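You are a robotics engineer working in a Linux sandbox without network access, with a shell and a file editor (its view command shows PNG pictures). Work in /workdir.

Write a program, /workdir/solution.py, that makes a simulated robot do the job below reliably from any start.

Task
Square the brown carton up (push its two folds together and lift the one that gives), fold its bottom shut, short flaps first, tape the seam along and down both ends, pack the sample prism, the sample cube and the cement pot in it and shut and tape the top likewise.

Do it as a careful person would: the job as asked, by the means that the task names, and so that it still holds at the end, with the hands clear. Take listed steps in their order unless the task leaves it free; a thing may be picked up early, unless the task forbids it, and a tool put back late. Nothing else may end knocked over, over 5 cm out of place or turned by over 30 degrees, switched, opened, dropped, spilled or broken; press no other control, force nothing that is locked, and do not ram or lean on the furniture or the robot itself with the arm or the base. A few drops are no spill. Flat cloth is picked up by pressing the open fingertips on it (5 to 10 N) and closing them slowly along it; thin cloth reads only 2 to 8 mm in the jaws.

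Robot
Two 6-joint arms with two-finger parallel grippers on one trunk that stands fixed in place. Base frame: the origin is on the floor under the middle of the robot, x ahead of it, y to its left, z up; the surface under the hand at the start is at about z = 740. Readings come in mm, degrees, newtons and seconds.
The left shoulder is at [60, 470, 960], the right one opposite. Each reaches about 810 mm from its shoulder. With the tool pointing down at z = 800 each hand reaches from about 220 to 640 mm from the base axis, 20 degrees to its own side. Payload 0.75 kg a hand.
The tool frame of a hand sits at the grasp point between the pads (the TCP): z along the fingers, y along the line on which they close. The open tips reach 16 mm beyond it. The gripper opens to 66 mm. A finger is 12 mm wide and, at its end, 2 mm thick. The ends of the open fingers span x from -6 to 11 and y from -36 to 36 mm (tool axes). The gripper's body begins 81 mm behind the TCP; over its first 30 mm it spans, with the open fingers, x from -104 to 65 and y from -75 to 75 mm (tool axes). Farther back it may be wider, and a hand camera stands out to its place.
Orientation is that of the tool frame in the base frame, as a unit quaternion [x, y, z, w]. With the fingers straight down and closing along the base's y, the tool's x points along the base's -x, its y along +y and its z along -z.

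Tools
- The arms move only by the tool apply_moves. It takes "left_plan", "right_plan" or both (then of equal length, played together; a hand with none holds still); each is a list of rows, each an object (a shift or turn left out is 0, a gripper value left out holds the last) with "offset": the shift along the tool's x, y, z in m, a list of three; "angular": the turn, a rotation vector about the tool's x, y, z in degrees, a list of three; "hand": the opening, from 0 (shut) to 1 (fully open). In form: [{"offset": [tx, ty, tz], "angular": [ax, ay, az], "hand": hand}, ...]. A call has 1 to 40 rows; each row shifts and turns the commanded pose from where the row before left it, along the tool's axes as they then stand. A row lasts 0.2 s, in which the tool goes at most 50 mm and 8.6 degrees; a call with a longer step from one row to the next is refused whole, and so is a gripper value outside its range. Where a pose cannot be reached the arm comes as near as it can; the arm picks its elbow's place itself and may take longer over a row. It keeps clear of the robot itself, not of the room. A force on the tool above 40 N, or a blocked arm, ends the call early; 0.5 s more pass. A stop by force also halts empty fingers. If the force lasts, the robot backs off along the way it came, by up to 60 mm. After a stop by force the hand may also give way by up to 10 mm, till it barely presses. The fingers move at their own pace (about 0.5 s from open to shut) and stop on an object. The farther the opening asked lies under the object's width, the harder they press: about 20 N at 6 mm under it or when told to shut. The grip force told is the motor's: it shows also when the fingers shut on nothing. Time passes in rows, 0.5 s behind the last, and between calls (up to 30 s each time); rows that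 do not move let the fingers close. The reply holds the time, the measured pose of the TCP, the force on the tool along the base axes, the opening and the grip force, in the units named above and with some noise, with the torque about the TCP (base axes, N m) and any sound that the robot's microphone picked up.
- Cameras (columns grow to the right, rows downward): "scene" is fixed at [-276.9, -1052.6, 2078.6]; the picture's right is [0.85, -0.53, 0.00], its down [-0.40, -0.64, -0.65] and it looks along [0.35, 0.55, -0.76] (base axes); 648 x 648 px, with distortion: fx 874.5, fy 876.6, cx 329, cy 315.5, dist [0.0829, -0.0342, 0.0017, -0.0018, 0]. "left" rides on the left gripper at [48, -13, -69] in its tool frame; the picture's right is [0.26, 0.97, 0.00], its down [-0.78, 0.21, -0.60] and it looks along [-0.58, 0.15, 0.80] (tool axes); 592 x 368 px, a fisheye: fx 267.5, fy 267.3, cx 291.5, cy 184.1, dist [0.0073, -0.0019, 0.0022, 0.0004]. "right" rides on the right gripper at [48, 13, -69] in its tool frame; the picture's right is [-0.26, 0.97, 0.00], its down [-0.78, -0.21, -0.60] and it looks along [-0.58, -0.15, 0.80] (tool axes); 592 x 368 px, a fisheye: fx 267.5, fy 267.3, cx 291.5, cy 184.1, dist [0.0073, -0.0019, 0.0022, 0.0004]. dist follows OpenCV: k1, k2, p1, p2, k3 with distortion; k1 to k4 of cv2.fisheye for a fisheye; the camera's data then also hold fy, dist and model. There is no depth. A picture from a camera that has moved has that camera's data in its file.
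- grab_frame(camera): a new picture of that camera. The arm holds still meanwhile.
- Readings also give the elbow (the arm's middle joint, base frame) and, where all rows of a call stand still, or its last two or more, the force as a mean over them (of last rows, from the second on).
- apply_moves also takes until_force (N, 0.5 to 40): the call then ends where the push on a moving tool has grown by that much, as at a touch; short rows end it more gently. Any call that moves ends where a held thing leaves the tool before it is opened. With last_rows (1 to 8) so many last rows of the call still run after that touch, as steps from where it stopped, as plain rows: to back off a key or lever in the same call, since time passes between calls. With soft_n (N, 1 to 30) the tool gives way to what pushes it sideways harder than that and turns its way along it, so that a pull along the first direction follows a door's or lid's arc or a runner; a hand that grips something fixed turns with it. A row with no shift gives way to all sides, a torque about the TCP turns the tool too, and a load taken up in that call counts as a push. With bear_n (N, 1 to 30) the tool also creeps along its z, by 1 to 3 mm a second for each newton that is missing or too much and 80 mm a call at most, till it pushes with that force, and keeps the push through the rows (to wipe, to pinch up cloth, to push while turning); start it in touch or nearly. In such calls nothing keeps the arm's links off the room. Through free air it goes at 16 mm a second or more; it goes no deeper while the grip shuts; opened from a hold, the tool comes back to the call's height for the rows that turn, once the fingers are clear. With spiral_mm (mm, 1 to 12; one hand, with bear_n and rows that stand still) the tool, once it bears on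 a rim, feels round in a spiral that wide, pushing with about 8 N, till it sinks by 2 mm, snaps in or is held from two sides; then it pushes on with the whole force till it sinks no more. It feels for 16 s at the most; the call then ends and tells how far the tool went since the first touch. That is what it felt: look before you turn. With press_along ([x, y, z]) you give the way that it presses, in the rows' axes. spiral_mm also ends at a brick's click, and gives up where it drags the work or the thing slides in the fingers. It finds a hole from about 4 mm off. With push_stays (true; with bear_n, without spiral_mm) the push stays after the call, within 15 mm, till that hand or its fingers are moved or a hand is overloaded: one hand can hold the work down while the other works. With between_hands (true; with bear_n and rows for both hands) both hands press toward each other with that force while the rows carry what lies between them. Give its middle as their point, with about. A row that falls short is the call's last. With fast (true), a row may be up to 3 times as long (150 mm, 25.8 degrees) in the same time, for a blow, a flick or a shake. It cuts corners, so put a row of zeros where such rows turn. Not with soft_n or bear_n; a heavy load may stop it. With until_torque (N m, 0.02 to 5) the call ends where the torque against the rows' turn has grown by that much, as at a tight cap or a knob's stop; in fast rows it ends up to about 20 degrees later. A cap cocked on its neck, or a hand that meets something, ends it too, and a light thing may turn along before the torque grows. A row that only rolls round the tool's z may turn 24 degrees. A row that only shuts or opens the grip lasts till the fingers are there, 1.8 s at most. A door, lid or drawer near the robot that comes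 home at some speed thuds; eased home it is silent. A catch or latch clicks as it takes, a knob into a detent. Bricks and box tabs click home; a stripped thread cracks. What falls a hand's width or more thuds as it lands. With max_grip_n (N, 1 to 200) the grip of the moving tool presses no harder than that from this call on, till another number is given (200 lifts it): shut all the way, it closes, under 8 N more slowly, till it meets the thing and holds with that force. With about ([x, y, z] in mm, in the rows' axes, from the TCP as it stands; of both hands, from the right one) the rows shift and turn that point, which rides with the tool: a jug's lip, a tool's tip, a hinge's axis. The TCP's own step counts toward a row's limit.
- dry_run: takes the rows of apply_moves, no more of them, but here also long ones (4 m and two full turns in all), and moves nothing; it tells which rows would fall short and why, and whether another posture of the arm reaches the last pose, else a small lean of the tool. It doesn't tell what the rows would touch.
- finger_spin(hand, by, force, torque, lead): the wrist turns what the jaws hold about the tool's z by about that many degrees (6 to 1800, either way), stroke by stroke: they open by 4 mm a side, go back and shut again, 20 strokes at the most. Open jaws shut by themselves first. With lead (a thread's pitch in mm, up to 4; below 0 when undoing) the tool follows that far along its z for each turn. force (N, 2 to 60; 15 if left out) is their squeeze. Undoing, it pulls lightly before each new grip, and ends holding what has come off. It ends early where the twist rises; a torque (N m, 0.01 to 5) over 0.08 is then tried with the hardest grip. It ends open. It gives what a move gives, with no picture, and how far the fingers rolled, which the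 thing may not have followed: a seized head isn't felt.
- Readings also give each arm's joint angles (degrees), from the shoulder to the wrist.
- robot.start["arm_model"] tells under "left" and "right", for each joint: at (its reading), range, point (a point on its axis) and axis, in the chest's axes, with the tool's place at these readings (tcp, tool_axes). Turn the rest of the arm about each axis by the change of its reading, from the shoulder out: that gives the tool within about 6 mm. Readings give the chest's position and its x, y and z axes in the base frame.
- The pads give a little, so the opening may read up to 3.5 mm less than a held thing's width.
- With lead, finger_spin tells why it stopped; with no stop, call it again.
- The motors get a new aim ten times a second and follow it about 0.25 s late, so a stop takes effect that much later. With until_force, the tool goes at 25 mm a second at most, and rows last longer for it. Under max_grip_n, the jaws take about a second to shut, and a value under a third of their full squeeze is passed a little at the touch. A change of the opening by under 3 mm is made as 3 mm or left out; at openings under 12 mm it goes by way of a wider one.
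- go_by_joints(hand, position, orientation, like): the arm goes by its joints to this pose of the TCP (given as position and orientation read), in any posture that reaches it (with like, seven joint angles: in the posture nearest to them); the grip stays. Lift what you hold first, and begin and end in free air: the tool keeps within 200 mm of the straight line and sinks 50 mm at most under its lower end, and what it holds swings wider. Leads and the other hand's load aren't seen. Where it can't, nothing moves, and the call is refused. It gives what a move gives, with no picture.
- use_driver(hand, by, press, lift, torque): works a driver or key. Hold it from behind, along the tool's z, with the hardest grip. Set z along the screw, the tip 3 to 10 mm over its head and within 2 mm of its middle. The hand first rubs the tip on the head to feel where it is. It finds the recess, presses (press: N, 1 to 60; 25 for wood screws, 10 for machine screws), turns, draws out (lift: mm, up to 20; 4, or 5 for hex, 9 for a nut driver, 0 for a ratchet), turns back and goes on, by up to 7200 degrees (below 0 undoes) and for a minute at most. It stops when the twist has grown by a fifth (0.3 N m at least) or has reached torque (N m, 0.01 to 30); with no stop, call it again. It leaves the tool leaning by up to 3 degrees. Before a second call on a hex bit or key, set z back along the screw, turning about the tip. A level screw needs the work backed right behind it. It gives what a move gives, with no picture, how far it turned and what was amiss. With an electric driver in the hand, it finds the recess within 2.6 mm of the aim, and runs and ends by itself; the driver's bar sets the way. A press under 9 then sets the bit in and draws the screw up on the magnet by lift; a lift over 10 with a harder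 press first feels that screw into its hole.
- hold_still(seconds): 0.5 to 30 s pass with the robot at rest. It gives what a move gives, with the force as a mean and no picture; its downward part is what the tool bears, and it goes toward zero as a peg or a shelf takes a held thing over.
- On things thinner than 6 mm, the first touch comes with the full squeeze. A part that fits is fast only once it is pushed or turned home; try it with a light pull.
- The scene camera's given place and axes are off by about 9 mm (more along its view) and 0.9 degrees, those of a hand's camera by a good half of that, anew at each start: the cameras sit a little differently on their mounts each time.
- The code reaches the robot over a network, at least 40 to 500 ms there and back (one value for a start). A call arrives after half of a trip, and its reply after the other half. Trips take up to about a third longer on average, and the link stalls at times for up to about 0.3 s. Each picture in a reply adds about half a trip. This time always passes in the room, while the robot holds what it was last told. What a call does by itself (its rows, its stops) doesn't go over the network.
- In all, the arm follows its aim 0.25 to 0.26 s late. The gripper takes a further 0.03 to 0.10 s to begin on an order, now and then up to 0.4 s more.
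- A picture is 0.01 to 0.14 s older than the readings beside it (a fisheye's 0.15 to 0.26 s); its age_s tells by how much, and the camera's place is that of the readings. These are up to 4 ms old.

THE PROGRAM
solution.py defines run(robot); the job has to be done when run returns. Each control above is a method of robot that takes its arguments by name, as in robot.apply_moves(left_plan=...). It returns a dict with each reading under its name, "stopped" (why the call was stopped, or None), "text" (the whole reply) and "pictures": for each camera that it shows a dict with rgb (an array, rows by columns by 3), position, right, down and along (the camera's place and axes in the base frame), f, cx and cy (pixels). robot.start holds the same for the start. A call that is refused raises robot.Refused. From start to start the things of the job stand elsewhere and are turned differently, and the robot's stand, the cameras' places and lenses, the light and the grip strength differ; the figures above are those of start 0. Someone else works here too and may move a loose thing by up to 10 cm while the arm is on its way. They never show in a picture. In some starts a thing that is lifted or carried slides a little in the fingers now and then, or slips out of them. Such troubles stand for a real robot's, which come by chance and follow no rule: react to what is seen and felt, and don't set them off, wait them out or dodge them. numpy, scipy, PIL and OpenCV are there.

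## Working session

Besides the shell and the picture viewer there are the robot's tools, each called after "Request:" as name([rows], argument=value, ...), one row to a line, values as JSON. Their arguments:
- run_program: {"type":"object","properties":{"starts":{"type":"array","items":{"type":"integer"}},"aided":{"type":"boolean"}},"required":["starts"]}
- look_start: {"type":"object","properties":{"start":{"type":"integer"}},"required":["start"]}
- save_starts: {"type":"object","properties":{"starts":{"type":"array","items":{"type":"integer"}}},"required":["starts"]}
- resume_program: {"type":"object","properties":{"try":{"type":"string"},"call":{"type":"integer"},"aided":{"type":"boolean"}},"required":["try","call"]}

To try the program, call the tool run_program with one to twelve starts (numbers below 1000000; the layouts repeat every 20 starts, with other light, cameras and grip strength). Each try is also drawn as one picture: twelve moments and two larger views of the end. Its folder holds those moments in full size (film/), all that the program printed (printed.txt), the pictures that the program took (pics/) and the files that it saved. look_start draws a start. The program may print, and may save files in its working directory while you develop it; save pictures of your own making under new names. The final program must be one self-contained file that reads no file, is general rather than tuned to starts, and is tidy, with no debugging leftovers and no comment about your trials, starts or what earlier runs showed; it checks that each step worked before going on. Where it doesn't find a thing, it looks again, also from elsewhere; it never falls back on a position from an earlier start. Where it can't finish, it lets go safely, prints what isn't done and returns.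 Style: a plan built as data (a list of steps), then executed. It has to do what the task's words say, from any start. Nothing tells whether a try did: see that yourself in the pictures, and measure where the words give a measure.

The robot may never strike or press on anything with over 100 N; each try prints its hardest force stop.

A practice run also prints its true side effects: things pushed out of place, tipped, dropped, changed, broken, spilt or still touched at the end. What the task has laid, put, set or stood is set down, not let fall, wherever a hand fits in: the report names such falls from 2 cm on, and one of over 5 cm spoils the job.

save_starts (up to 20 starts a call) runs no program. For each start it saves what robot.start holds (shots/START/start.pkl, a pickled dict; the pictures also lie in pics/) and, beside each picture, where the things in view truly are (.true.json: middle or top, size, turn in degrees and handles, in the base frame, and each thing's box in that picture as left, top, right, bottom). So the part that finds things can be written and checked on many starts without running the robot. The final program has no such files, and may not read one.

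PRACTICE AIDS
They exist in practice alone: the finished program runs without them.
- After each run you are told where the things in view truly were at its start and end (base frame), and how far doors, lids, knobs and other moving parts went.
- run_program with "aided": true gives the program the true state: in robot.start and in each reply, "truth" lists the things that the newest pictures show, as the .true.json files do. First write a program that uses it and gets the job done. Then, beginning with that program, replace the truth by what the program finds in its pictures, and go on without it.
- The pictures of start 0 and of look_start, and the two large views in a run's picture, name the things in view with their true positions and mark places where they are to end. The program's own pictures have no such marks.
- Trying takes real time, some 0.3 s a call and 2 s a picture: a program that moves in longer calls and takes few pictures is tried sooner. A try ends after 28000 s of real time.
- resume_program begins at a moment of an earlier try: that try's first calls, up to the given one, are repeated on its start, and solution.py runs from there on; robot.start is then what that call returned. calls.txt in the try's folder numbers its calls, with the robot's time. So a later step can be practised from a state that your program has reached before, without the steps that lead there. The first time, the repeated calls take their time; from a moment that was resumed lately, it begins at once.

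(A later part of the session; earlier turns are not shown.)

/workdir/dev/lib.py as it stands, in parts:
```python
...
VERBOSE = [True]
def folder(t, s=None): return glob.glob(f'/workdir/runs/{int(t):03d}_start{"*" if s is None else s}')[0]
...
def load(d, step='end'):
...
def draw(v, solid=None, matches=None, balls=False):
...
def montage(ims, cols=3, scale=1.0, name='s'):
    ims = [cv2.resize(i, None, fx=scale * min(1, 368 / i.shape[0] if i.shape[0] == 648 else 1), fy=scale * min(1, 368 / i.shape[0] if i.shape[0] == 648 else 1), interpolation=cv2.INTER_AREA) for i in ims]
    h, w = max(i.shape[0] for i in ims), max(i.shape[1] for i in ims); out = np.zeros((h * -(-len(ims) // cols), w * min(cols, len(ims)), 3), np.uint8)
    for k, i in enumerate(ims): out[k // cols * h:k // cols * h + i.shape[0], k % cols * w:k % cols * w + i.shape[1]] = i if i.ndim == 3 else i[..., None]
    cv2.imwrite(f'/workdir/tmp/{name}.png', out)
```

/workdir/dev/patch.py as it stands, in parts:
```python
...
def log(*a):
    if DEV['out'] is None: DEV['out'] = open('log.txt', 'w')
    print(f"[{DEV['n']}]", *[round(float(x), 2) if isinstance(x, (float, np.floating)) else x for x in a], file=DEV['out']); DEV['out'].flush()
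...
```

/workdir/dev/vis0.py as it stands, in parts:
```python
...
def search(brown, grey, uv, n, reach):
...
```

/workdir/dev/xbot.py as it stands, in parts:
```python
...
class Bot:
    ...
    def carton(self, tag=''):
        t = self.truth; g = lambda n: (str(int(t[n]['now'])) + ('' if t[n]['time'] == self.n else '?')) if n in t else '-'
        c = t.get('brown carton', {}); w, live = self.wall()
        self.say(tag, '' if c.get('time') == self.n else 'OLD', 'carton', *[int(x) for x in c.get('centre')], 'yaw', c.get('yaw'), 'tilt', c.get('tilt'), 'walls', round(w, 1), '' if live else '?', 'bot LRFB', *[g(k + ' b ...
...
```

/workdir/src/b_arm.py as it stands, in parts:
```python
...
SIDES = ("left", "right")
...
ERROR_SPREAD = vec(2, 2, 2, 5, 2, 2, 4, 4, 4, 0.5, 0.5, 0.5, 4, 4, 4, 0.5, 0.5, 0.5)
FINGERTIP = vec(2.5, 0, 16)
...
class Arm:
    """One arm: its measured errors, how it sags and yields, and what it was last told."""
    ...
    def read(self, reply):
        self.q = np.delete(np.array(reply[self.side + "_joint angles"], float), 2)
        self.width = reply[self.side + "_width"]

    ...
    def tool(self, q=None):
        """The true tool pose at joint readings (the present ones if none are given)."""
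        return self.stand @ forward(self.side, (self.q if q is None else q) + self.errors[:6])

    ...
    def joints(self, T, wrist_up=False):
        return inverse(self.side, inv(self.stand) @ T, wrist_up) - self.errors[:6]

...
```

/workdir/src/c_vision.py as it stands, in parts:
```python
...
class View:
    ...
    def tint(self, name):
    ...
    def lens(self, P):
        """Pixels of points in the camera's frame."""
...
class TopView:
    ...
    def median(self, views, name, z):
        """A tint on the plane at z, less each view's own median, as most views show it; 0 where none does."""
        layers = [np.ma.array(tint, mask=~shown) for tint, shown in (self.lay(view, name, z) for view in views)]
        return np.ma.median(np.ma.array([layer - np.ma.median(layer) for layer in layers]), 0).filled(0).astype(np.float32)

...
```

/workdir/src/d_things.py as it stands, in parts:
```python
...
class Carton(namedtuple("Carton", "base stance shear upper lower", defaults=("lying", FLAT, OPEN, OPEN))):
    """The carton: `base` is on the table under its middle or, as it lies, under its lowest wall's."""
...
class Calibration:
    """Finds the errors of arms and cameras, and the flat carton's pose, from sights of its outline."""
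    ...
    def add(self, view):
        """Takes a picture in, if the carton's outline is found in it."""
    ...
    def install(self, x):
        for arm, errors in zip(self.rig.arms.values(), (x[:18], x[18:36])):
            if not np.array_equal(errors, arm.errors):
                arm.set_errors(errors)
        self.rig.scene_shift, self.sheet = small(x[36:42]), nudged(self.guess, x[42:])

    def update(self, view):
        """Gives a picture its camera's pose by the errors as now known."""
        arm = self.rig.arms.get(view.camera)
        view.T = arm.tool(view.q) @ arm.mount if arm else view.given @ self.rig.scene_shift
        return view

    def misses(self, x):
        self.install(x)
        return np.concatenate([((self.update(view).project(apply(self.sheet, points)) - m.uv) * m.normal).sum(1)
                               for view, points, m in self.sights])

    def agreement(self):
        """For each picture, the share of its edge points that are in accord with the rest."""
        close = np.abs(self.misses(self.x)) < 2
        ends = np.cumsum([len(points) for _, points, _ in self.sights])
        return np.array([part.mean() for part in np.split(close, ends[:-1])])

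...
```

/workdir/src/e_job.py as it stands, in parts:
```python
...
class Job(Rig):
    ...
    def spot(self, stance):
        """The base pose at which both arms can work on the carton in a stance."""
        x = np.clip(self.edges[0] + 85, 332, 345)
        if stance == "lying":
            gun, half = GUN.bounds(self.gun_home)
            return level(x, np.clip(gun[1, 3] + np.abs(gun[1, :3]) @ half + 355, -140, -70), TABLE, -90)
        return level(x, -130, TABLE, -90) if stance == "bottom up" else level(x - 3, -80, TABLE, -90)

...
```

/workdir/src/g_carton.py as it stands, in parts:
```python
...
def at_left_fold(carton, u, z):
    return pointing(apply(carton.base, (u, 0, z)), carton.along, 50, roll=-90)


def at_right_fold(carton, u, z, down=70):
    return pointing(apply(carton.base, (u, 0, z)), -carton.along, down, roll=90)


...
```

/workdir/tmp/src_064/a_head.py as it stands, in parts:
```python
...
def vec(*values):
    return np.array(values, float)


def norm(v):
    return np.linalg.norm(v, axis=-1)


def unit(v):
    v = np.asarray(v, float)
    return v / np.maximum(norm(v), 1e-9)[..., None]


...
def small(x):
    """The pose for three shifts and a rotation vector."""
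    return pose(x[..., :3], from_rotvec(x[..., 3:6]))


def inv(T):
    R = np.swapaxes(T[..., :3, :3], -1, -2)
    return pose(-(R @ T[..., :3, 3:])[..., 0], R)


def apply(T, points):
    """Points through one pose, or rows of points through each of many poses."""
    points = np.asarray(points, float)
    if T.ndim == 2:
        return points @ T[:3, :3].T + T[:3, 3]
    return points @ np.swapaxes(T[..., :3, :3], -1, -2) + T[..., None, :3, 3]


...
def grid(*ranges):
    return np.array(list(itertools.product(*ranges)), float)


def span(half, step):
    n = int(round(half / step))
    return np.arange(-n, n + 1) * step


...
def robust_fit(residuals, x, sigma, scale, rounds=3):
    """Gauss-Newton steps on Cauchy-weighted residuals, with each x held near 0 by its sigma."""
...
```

View /workdir/runs/079_start2/film/11_348s.png

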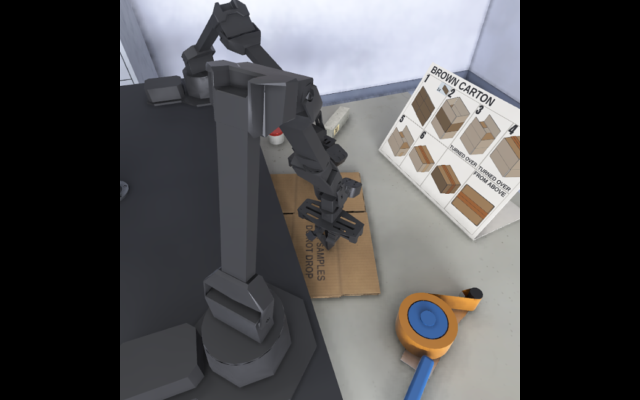

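```bash
cd /workdir; cat > /tmp/v.py <<'EOF'
import glob,re,numpy as np
np.set_printoptions(precision=1,suppress=True,linewidth=200)
seen=set()
for f in sorted(glob.glob('runs/0[5-9]*/log.txt'))[::-1]:
    t=open(f).read(); m=re.search(r'agreement (\S+) (\S+) (\S+) errors \[(.*?)\] \[(.*?)\] \[(.*?)\]',t,re.S)
    s=f.split('/')[1]
    if not m or s[4:] in seen: continue
    seen.add(s[4:])
    L,R,S=(np.array(m.group(i).split(),float) for i in (4,5,6))
    out=[]
    for e,sg in ((L,-1),(R,1)):
        a=np.array((-0.577,-0.1535*sg,0.802)); c=e[12:15]; out+= [f'along {c@a:5.1f} perp {np.linalg.norm(c-a*(c@a)):4.1f} stand {e[6:9]}']
    q=re.search(r'squeeze \S+ \[(.*?)\] \[(.*?)\]',t)
    print(s,m.group(1),*out,'scene',S[:3],q and q.group(1).split()[2])
EOF
python3 /tmp/v.py
```

```text
079_start7 0.12 along  -1.4 perp  5.3 stand [ 0.4 -0.8 -1. ] along   1.3 perp  4.5 stand [0.1 3.1 4. ] scene [  8.5 -11.2 -15. ] 1.95
079_start6 0.97 along  11.3 perp  7.5 stand [-0.5  0.1 -1.9] along  -3.9 perp  6.1 stand [0.1 0.4 1.5] scene [2.8 2.3 1.8] -0.2
079_start4 0.99 along  -9.6 perp  1.3 stand [-0.7  3.4 -1.4] along  -9.9 perp  4.0 stand [ 0.6 -2.8 -0.1] scene [  1.3  -0.7 -10.8] None
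079_start2 0.43 along  11.5 perp  1.5 stand [-0.4  1.5 -0.9] along  21.7 perp  3.7 stand [ 0.9 -1.7  6.1] scene [-2.2 -0.5  2.3] None
079_start1 0.99 along  -1.1 perp  2.3 stand [-0.2 -0.4  0.8] along  -4.0 perp  1.9 stand [ 1.2  0.3 -0.3] scene [ -4.5  -3.1 -15.6] 2.45
079_start0 0.99 along   2.2 perp  1.2 stand [ 0.7 -0.2 -3.1] along   6.5 perp  2.4 stand [-1.5 -0.1  0.8] scene [ 3.6 -4.3  0.6] 1.54
075_start5 0.98 along  -0.7 perp  3.4 stand [ 0.3 -1.  -3.4] along  -0.4 perp  1.5 stand [-0.1  1.4  1.7] scene [-0.5  2.   0.8] 0.72
075_start3 0.64 along  -4.9 perp  2.3 stand [-0.8  1.1 -0.5] along   2.8 perp  6.4 stand [ 1.9 -2.   3.2] scene [-5.8  1.1 10.4] -0.51
075_start11 0.88 along   7.1 perp  3.0 stand [ 0.  -0.3 -1.7] along   2.4 perp  2.6 stand [ 0.6 -0.5  0. ] scene [ 2.2  4.  -8.7] 3.19
```

```bash
cd /workdir; sed -n 1,94p src/c_vision.py; grep -n -A22 "^def robust_fit" src/a_head.py; grep -n -A5 "^def small" src/a_head.py
```

```text
# -------------------------------------------------------------------------------------- vision

class View:
    """A picture with its camera; each tint is an image that is high on things of that colour."""

    def __init__(self, picture):
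        R = np.column_stack([picture["right"], picture["down"], picture["along"]]).astype(float)
        self.T = pose(picture["position"], Rotation.from_matrix(R).as_matrix())
        self.focal = vec(picture["f"], picture.get("fy", picture["f"]))
        self.centre = vec(picture["cx"], picture["cy"])
        self.dist = np.asarray(picture.get("dist", np.zeros(5)), float)
        self.fisheye = picture.get("model") == "fisheye"
        self.hiding = np.zeros((0, 4))
        self.rgb = np.asarray(picture["rgb"])
        self.size = vec(self.rgb.shape[1], self.rgb.shape[0])
        self.gains = np.ones(3)
        self.tints = {}

    def table_gains(self):
        """The colour gains that make the table, which fills most of a wide picture, neutral."""
        points = grid(range(220, 760, 12), range(-680, 300, 12), (TABLE,))
        column, row = self.project(points[self.sees(points)]).astype(int).T
        colours = self.rgb[row, column] + 1.0
        colours = colours[colours.sum(1) > 0.6 * np.percentile(colours.sum(1), 75)]
        shares = colours / colours.mean(1, keepdims=True)
        warmth = shares[:, 0] - shares[:, 2]
        return 1 / np.median(shares[warmth < np.percentile(warmth, 15) + 0.2], 0) if len(shares) > 50 else np.ones(3)

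    def tint(self, name):
        if name not in self.tints:
            red, green, blue = cv2.split(cv2.GaussianBlur((self.rgb * self.gains).astype(np.float32), (0, 0), 0.6))
            total = red + green + blue + 20
            self.tints[name] = {"brown": lambda: (red - blue) / total,
                                "orange": lambda: np.maximum((red - blue) / total - 0.15, 0),
                                "blue": lambda: np.maximum((blue - red) / total, 0),
                                "red": lambda: np.maximum((red - green) / total - 0.05, 0),
                                "grey": lambda: 0.5 * np.log(total),
                                "light": lambda: total / np.percentile(total, 75)}[name]()
        return self.tints[name]

    def sample(self, name, uv):
        return ndimage.map_coordinates(self.tint(name), [uv[..., 1], uv[..., 0]], order=1, mode="nearest")

    def lens(self, P):
        """Pixels of points in the camera's frame."""
        k = self.dist
        if self.fisheye:
            r = np.maximum(norm(P[..., :2]), 1e-9)
            t = np.minimum(np.arctan2(r, P[..., 2]), 1.6)
            t2 = t * t
            scale = t * (1 + t2 * (k[0] + t2 * (k[1] + t2 * (k[2] + t2 * k[3])))) / r
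            return P[..., :2] * scale[..., None] * self.focal + self.centre
        x, y = np.moveaxis(P[..., :2] / np.maximum(P[..., 2:], 1e-6), -1, 0)
        r2 = np.minimum(x * x + y * y, 1.2)
        scale = 1 + r2 * (k[0] + r2 * (k[1] + r2 * k[4]))
        return np.stack([x * scale + 2 * k[2] * x * y + k[3] * (r2 + 2 * x * x),
                         y * scale + k[2] * (r2 + 2 * y * y) + 2 * k[3] * x * y], -1) * self.focal + self.centre

    def project(self, points):
        return self.lens(apply(inv(self.T), points))

    def rays(self, uv):
        flat, k = (uv - self.centre) / self.focal, self.dist
        if self.fisheye:
            t = r = np.maximum(norm(flat), 1e-9)
            for _ in range(5):
                t2 = t * t
                t = r / (1 + t2 * (k[0] + t2 * (k[1] + t2 * (k[2] + t2 * k[3]))))
            P = np.column_stack([flat * (np.sin(t) / r)[:, None], np.cos(t)])
        else:
            P = np.column_stack([flat, np.ones(len(flat))])
            for _ in range(6):
                P[:, :2] -= (self.lens(P) - uv) / self.focal
        return unit(P) @ self.T[:3, :3].T

    def framed(self, uv, border=4):
        return ((uv > border) & (uv < self.size - 1 - border)).all(-1)

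    def sees(self, points):
        """Which points lie in the picture and are not hidden by the robot."""
        offset, balls = points - self.T[:3, 3], self.hiding[:, :3] - self.T[:3, 3]
        depth = unit(offset) @ balls.T
        hidden = ((balls ** 2).sum(1) - depth ** 2 < self.hiding[:, 3] ** 2) & (depth > 0) & (depth < norm(offset)[..., None] + 5)
        hidden, eye = hidden.any(-1), self.T[:3, 3]
        for z in (PLATFORM_TOP, PLATFORM_TOP - 55):
            crossing = eye + offset * ((z - eye[2]) / np.minimum(offset[..., 2:], -1e-6))
            hidden |= (points[..., 2] < z) & (crossing[..., 0] < PLATFORM_FRONT) & (np.abs(crossing[..., 1]) < 640)
        return self.framed(self.project(points)) & ~hidden


class Solid:
    """A thing's shape as tinted boxes."""

    def __init__(self, frames, halves, tints):
146:def robust_fit(residuals, x, sigma, scale, rounds=3):
147-    """Gauss-Newton steps on Cauchy-weighted residuals, with each x held near 0 by its sigma."""
148-    for _ in range(rounds):
149-        r = residuals(x)
150-        J = np.column_stack([(residuals(x + 0.01 * e) - r) / 0.01 for e in np.eye(len(x))])
151-        w = 1 / (scale ** 2 + r ** 2)
152-        x = x - np.linalg.solve(J.T * w @ J + np.diag(sigma ** -2.0), J.T @ (w * r) + x / sigma ** 2)
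153-    return x
154-
155-
95:def small(x):
96-    """The pose for three shifts and a rotation vector."""
97-    return pose(x[..., :3], from_rotvec(x[..., 3:6]))
98-
99-
100-def inv(T):
```

```bash
cd /workdir; cat > /tmp/cal.py <<'EOF'
exec(open('/workdir/dev/lib.py').read())
import re, sys
VERBOSE[0] = False
old_set = Arm.set_errors
def new_set(self, errors):
    old_set(self, np.r_[errors[:12], np.zeros(6)]); self.errors = errors; self.mount = self.mount @ small(errors[12:])
for t, s in ((79, 2), (79, 7), (79, 6), (79, 0), (79, 1), (75, 11), (75, 3), (75, 5)):
    Arm.set_errors = old_set
    d = folder(t, s); job, views = load(d, 'end' if s == 2 else 'square'); vs = [v for v in views if v.step == 'calibrate']
    txt = open(d + '/log.txt').read(); q = re.search(r'squeeze \S+ \[(.*?)\] \[(.*?)\]', txt)
    c = Carton(job.spot('lying'))
    if q:
        pl, pr = (np.array(q.group(i).split(), float) for i in (1, 2))
        qs = dict(left=job.left.joints(at_left_fold(c, pl[0], pl[2])), right=job.right.joints(at_right_fold(c, pr[0], pr[2])))
    else: qs = dict(left=job.left.q, right=job.right.q)
    sheet = load(d, 'survey')[0].carton.base
    line = f'{s}: old ' + ' '.join(f'{apply(a.tool(qs[k]), FINGERTIP)[2] - 740:.1f}' for k, a in job.arms.items())
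    Arm.set_errors = new_set
    for along in (9,):
        ERROR_SPREAD[12:15] = (3, 3, along)
        cal = Calibration(job, sheet); cal.install(cal.x)
        n = sum(cal.add(cal.update(v)) for v in vs); ag = cal.agreement()
        line += f' | new ' + ' '.join(f'{apply(a.tool(qs[k]), FINGERTIP)[2] - 740:.1f} (along {a.errors[14]:.1f} z {a.errors[8]:.1f})' for k, a in job.arms.items()) + f' n {n}/{len(vs)} agree {np.sort(ag)[:2]} rms {np.median(np.abs(cal.misses(cal.x))):.2f}'
    print(line, flush=True)
EOF
python3 /tmp/cal.py
```

```text
2: old 12.0 17.0 | new 12.3 (along 12.1 z -0.9) 17.9 (along 23.0 z 6.6) n 24/26 agree [0.47 0.9 ] rms 0.28
7: old 1.9 9.8 | new 2.0 (along -1.4 z -1.0) 9.8 (along 1.3 z 4.1) n 24/24 agree [0.12 0.87] rms 0.28
6: old -0.2 10.4 | new -0.1 (along 11.4 z -1.9) 10.4 (along -3.9 z 1.5) n 24/24 agree [0.97 0.97] rms 0.26
0: old 1.5 10.1 | new 1.6 (along 2.3 z -3.2) 10.1 (along 6.6 z 0.9) n 24/24 agree [0.97 0.99] rms 0.22
1: old 2.5 9.6 | new 2.4 (along -1.1 z 0.8) 9.6 (along -4.1 z -0.2) n 24/24 agree [0.99 1.  ] rms 0.26
11: old 3.2 9.2 | new 3.2 (along 7.2 z -1.7) 9.2 (along 2.4 z 0.0) n 24/24 agree [0.87 0.98] rms 0.28
3: old -0.5 10.2 | new -0.6 (along -5.1 z -0.4) 10.2 (along 2.9 z 3.2) n 24/24 agree [0.64 0.88] rms 0.24
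5: old 0.7 10.5 | new 0.7 (along -0.7 z -3.4) 10.5 (along -0.4 z 1.7) n 24/24 agree [0.98 0.99] rms 0.25
```

```bash
cd /workdir; cat > /tmp/cal2.py <<'EOF'
exec(open('/workdir/dev/lib.py').read())
VERBOSE[0] = False
for t, s in ((79, 2), (79, 7), (79, 6)):
    d = folder(t, s); job, views = load(d, 'end' if s == 2 else 'square'); vs = [v for v in views if v.step == 'calibrate']
    sheet = load(d, 'survey')[0].carton.base; qr = job.right.q
    ERROR_SPREAD[12:15] = 8
    cal = Calibration(job, sheet); cal.install(cal.x)
    ok = [cal.add(cal.update(v)) for v in vs]
    print(s, [(v.n, v.camera[0], len(p), round(a, 2)) for (v, p, m), a in zip(cal.sights, cal.agreement()) if a < 0.97], [v.n for v, o in zip(vs, ok) if not o])
    for v, _, _ in cal.sights: v.f0 = v.focal.copy()
    def res(x):
        for v, _, _ in cal.sights: v.focal = v.f0 * (1 + x[45 + ('left', 'right', 'scene').index(v.camera)] / 100)
        return cal.misses(x[:45])
    x = np.r_[cal.x, 0, 0, 0]; print('  cost', np.log1p(res(x) ** 2).sum())
    x = robust_fit(res, x, np.r_[cal.sigma, 3, 3, 3], 1, 6); print('  cost', np.log1p(res(x) ** 2).sum(), x[45:], x[18:36], apply(job.right.tool(qr), FINGERTIP))
    if s == 2:
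        bad = [(v, m) for (v, p, m), a in zip(cal.sights, cal.agreement()) if a < 0.95]
        montage([draw(cal.update(v), Carton(cal.sheet).solid, m) for v, m in bad] + [draw(cal.update(v), Carton(cal.sheet).solid) for v, o in zip(vs, ok) if not o], 2)
EOF
python3 /tmp/cal2.py
```

```text
2 [(57, 'l', 104, np.float64(0.91)), (66, 'r', 87, np.float64(0.9)), (79, 'r', 83, np.float64(0.41)), (121, 'r', 78, np.float64(0.95))] [100, 113]
  cost 437.424472880974
  cost 431.4274302145457 [ 0.34 -0.63  0.52] [ -1.18  -0.23   0.57   4.43   0.03   2.47   1.19  -2.21   5.44   0.17   0.02  -0.07 -14.36  -0.01  20.29   0.35  -0.17   0.15] [ 265.35 -271.1   756.6 ]
7 [(7, 's', 194, np.float64(0.96)), (24, 'l', 69, np.float64(0.87)), (41, 'l', 118, np.float64(0.97)), (100, 'r', 153, np.float64(0.12)), (110, 'r', 86, np.float64(0.97)), (116, 's', 194, np.float64(0.96))] []
  cost 1133.7459768690917
  cost 1119.1003323552015 [ 0.48 -0.57 -0.39] [ 0.5   0.08 -0.39 -1.01 -1.68  0.43  0.06  3.13  2.64 -0.36  0.03  0.03  0.87  2.43  4.34  0.09 -0.18  0.03] [ 336.5  -466.68 1159.47]
6 [(67, 'r', 130, np.float64(0.97))] []
  cost 434.98226976256115
  cost 426.4824234421294 [0.74 0.01 1.11] [ 1.58 -0.18  0.45 -4.19 -0.92 -2.02  0.17  0.35  1.58 -0.29 -0.07  0.1  -1.56  5.06 -5.04 -0.06 -0.87 -0.13] [ 331.73 -475.86 1154.53]
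```

View /workdir/tmp/s.png

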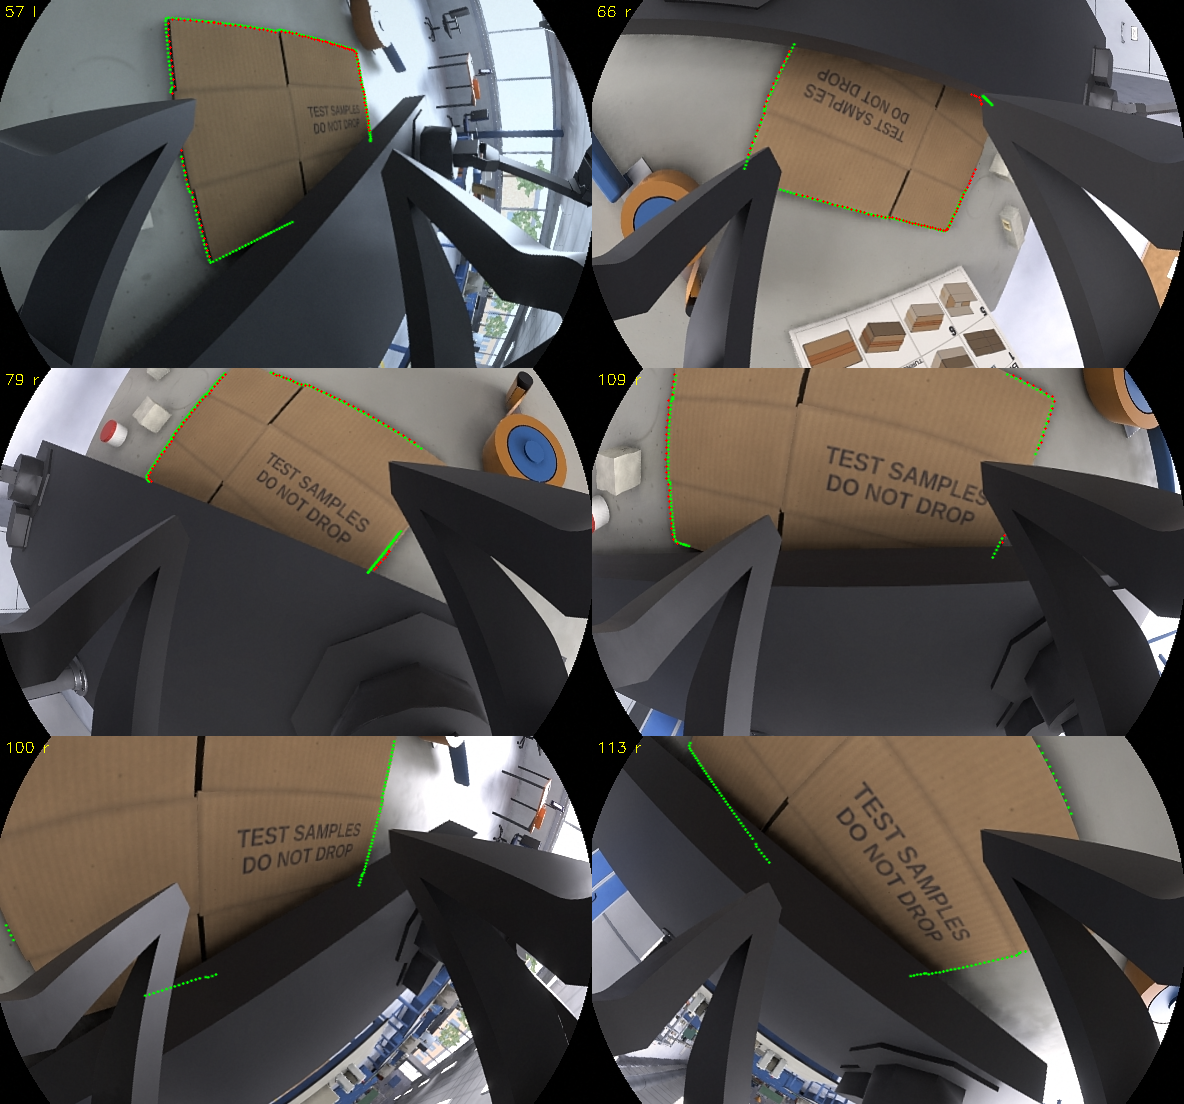

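```bash
cd /workdir; cat > /tmp/f1.py <<'EOF'
exec(open('/workdir/dev/lib.py').read())
ims=[]
for t, s in ((79, 2), (79, 7), (79, 0)):
    job, views = load(folder(t, s), 'survey')
    for side in SIDES:
        st = np.array([v.rgb for v in views if v.step == 'calibrate' and v.camera == side])
        im = np.percentile(st, 80, axis=0).astype(np.uint8)
        ims.append(cv2.resize(im[60:230, 150:440, ::-1], None, fx=2, fy=2, interpolation=cv2.INTER_CUBIC))
montage(ims, 2)
EOF
python3 /tmp/f1.py
```

```text
(no output)
```

View /workdir/tmp/s.png

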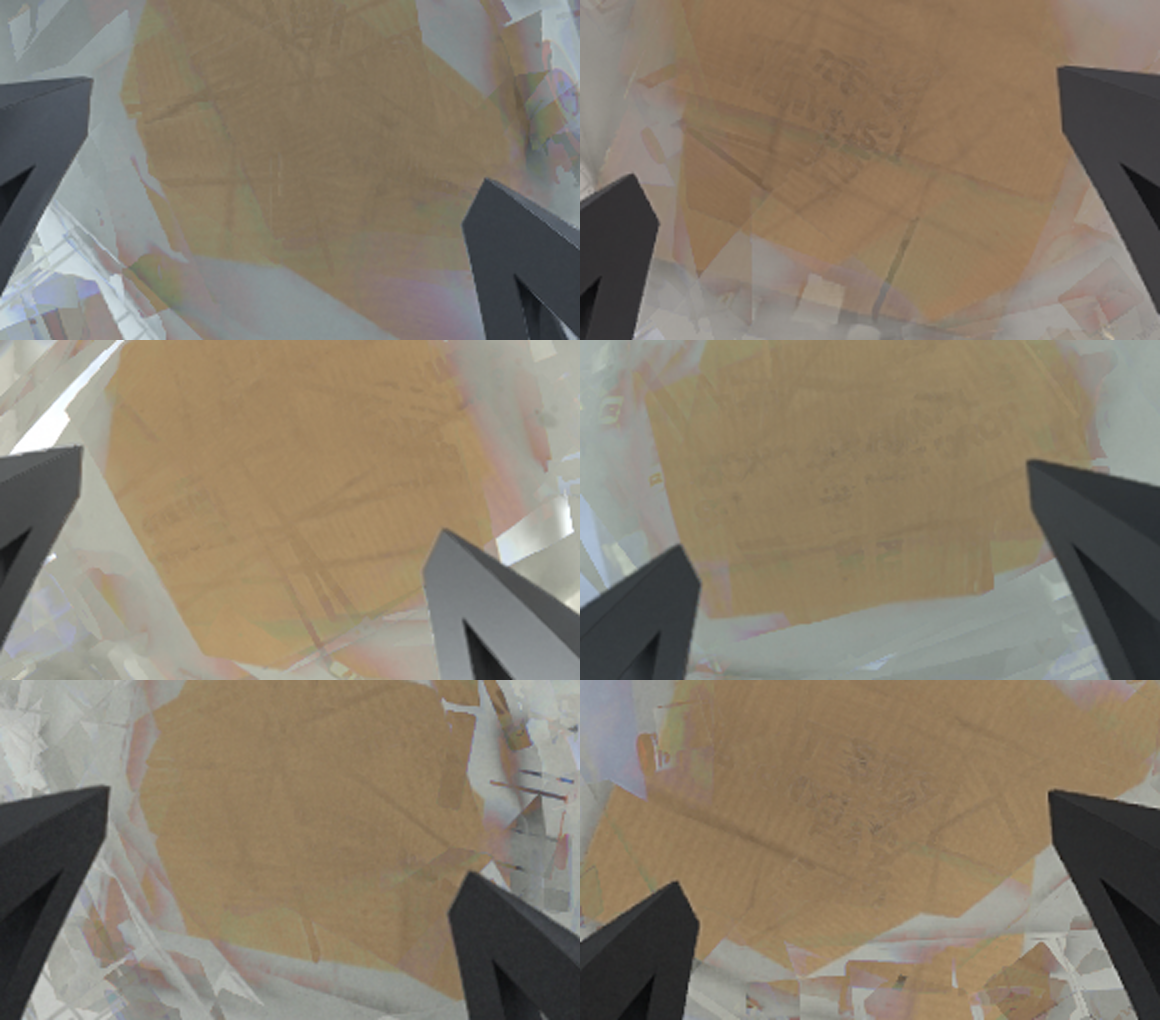

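```bash
cd /workdir; cat > /tmp/f2.py <<'EOF'
exec(open('/workdir/dev/lib.py').read())
VERBOSE[0] = False
def tip_corners(views, arm):
    grey = np.percentile([v.tint("grey") for v in views], 60, axis=0)
    out = []
    for sign in (-1, 1):
        guess = views[0].lens(apply(inv(arm.mount), vec(8, 33 * sign, 16)))
        uv = guess + grid(span(24, 0.5), span(24, 0.5))
        g = ndimage.map_coordinates(grey, uv.T[::-1], order=1)
        dark = g < np.mean(np.percentile(g, (5, 70)))
        out.append(uv[dark][np.argmin(uv[dark] @ unit((0.6 * sign, 1)))])
    return np.array(out)
data = []; ims = []
for t, s in ((79, 2), (79, 7), (79, 6), (79, 0), (79, 1), (79, 4), (75, 11), (75, 3), (75, 5)):
    job, views = load(folder(t, s), 'survey')
    for side, arm in job.arms.items():
        vs = [v for v in views if v.step == 'calibrate' and v.camera == side]
        c = tip_corners(vs, arm); data.append((s, side, vs[0], arm.mount, c, arm.width))
        im = np.percentile([v.rgb for v in vs], 60, axis=0).astype(np.uint8)[:, :, ::-1]
        for p in c:
            a = np.round(p).astype(int) - 20; w = cv2.resize(im[a[1]:a[1] + 40, a[0]:a[0] + 40], None, fx=2.5, fy=2.5); cv2.circle(w, tuple(((p - a + .5) * 2.5).astype(int)), 2, (0, 0, 255), -1); ims.append(w)
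def res(x): return np.concatenate([(v.lens(apply(inv(M), [(8 + x[0], sg * (33 + x[1]), 16 + x[2]) for sg in (-1, 1)])) - c).ravel() for s, side, v, M, c, w in data])
x = robust_fit(res, np.zeros(3), vec(10, 10, 10), 3, 8); print(x + (8, 33, 16))
for d, r in zip(data, res(x).reshape(-1, 4)): print(d[0], d[1], r, d[5])
montage(ims, 12)
EOF
python3 /tmp/f2.py
```

```text
[ 6.79 34.7  18.96]
2 left [  0.01   1.61 -21.95  24.06] 65.9
2 right [-3.69  4.73  1.76  3.99] 65.9
7 left [ 3.4  -1.31 -4.64 -2.16] 65.9
7 right [-2.73  2.37  0.76  2.68] 65.9
6 left [ 0.2   0.46 -1.04 -1.51] 66.0
6 right [-1.68 -1.65  0.49 -0.82] 66.0
0 left [  1.27  -0.44 -22.78  23.68] 65.9
0 right [-0.28 -0.47  0.95 -0.59] 65.9
1 left [-1.37  1.52  0.61 -0.33] 66.1
1 right [-1.6   0.89 -1.04  0.71] 66.1
4 left [ 1.52 -0.02 -1.3  -1.31] 66.0
4 right [ 0.12 -0.03  0.28  0.23] 66.0
11 left [-1.35 -1.06 -2.54  0.02] 66.1
11 right [-1.88 -1.07 -0.98 -0.68] 66.1
3 left [ 3.45 -0.21  1.06 -0.5 ] 66.0
3 right [ 0.43 -0.15  4.4   0.17] 66.0
5 left [ 2.12 -0.23 -0.91 -1.09] 66.1
5 right [0.64 0.62 1.15 0.43] 66.1
```

View /workdir/tmp/s.png

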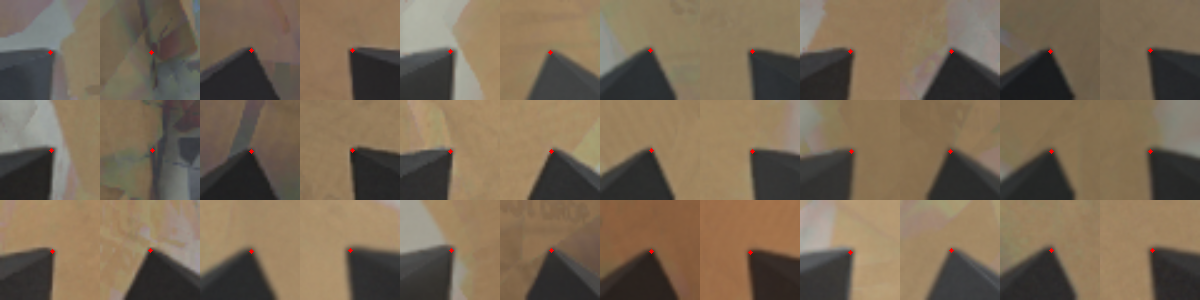

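```bash
cd /workdir; cat > /tmp/cal3.py <<'EOF'
exec(open('/workdir/dev/lib.py').read())
import re, sys
VERBOSE[0] = False
def tip_corners(views, arm):
    grey = np.percentile([v.tint("grey") for v in views], 70, axis=0)
    out = []
    for sign in (-1, 1):
        guess = views[0].lens(apply(inv(arm.mount), vec(6.8, 34.7 * sign, 19)))
        uv = guess + grid(span(12, 0.5), span(12, 0.5))
        g = ndimage.map_coordinates(grey, uv.T[::-1], order=1)
        dark = g < np.mean(np.percentile(g, (3, 70)))
        out.append(uv[dark][np.argmin(uv[dark] @ unit((0.6 * sign, 1)))])
    return np.array(out)
for t, s in ((79, 2), (79, 7), (79, 6), (79, 0), (79, 1), (75, 11), (75, 3), (75, 5)):
    d = folder(t, s); job, views = load(d, 'end' if s == 2 else 'square'); vs = [v for v in views if v.step == 'calibrate']
    txt = open(d + '/log.txt').read(); q = re.search(r'squeeze \S+ \[(.*?)\] \[(.*?)\]', txt)
    c = Carton(job.spot('lying'))
    if q:
        pl, pr = (np.array(q.group(i).split(), float) for i in (1, 2))
        qs = dict(left=job.left.joints(at_left_fold(c, pl[0], pl[2])), right=job.right.joints(at_right_fold(c, pr[0], pr[2])))
    else: qs = dict(left=job.left.q, right=job.right.q)
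    sheet = load(d, 'survey')[0].carton.base
    def z(): return ' '.join(f'{apply(a.tool(qs[k]), FINGERTIP)[2] - 740:.1f}' for k, a in job.arms.items())
    line = f'{s}: old ' + z()
    ERROR_SPREAD[12:15] = 6
    cal = Calibration(job, sheet); cal.install(cal.x)
    for v in vs: cal.add(cal.update(v))
    own = {k: [v for v in vs if v.camera == k] for k in SIDES}
    corners = {k: tip_corners(own[k], job.arms[k]) for k in SIDES}
    def tips(): return np.concatenate([(own[k][0].lens(apply(inv(job.arms[k].mount), [(6.8, 34.7 * g, 19) for g in (-1, 1)])) - corners[k]).ravel() for k in SIDES])
    ag = cal.agreement(); r = np.split(cal.misses(cal.x), np.cumsum([len(p) for _, p, _ in cal.sights])[:-1])
    line += ' out ' + str([(cal.sights[i][0].n, np.round(cal.sights[i][0].q).tolist(), round(float(np.median(np.abs(r[i]))), 1)) for i in np.where(ag < 0.8)[0]])
    cal.sights = [x for x, a in zip(cal.sights, ag) if a > 0.8]
    cal.x = robust_fit(cal.misses, cal.x, cal.sigma, 1, 4); cal.install(cal.x)
    line += f'\n    dropped {z()} tips {np.round(tips(), 1)}'
    x = robust_fit(lambda x: np.r_[cal.misses(x), np.tile(tips(), 30) / 1.0], cal.x, cal.sigma, 1, 6); cal.install(x)
    print(line + f'\n    tips    {z()} tips {np.round(tips(), 1)} stand z {x[8]:.1f} {x[26]:.1f}', flush=True)
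EOF
python3 /tmp/cal3.py
```

```text
2: old 12.0 17.0 out [(79, [75.0, -74.0, 155.0, -29.0, 61.0, -136.0], 2.2)]
    dropped 12.1 15.5 tips [-1.8  1.8 -1.8 -1.6 -1.9  4.   1.4  3. ]
    tips    12.1 14.3 tips [-0.   0.  -0.1 -0.1 -0.1  0.1  0.   0. ] stand z -1.4 3.9
7: old 1.9 9.8 out [(100, [66.0, -76.0, 159.0, -34.0, 63.0, -122.0], 8.2)]
    dropped 2.2 8.9 tips [ 2.4 -0.8 -4.8 -1.7 -1.1  1.9  0.8  2.7]
    tips    5.2 8.1 tips [ 0.1  0.1 -0.4 -0.  -0.2  0.1  0.1  0. ] stand z -1.3 1.3
6: old -0.2 10.4 out []
    dropped -0.2 10.4 tips [-0.4  0.1 -1.  -1.5 -1.  -1.5  0.5 -1. ]
    tips    0.0 10.1 tips [ 0.   0.  -0.1 -0.1 -0.2 -0.   0.1 -0.1] stand z -2.3 1.3
0: old 1.5 10.1 out []
    dropped 1.6 10.1 tips [ 1.5  0.   0.1 -0.5 -0.4 -0.5  1.2 -0.5]
    tips    2.1 10.0 tips [ 0.   0.  -0.  -0.  -0.1  0.   0.1 -0.1] stand z -3.4 0.6
1: old 2.5 9.6 out []
    dropped 2.5 9.5 tips [-1.5  1.5  0.1 -0.  -1.5  1.  -1.5  1. ]
    tips    1.9 9.3 tips [-0.1  0.   0.  -0.  -0.1  0.  -0.1  0. ] stand z 0.4 -0.3
11: old 3.2 9.2 out []
    dropped 3.3 9.2 tips [-1.8 -1.1 -2.6 -0.1 -1.9 -1.  -0.4 -1. ]
    tips    3.4 9.0 tips [-0.  -0.  -0.1 -0.  -0.3  0.   0.2 -0.1] stand z -1.5 0.1
3: old -0.5 10.2 out []
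    dropped -0.7 10.2 tips [ 2.1 -0.5  1.  -1.  -0.5 -0.5  4.1  0.5]
    tips    0.0 9.7 tips [ 0.1 -0.   0.  -0.  -0.2  0.1  0.3 -0. ] stand z -1.4 2.6
5: old 0.7 10.5 out []
    dropped 0.6 10.5 tips [ 2.   0.  -0.5 -1.5  1.   1.   0.5  1. ]
    tips    1.5 10.6 tips [ 0.1  0.  -0.1 -0.1  0.1 -0.  -0.   0. ] stand z -3.8 1.8
```

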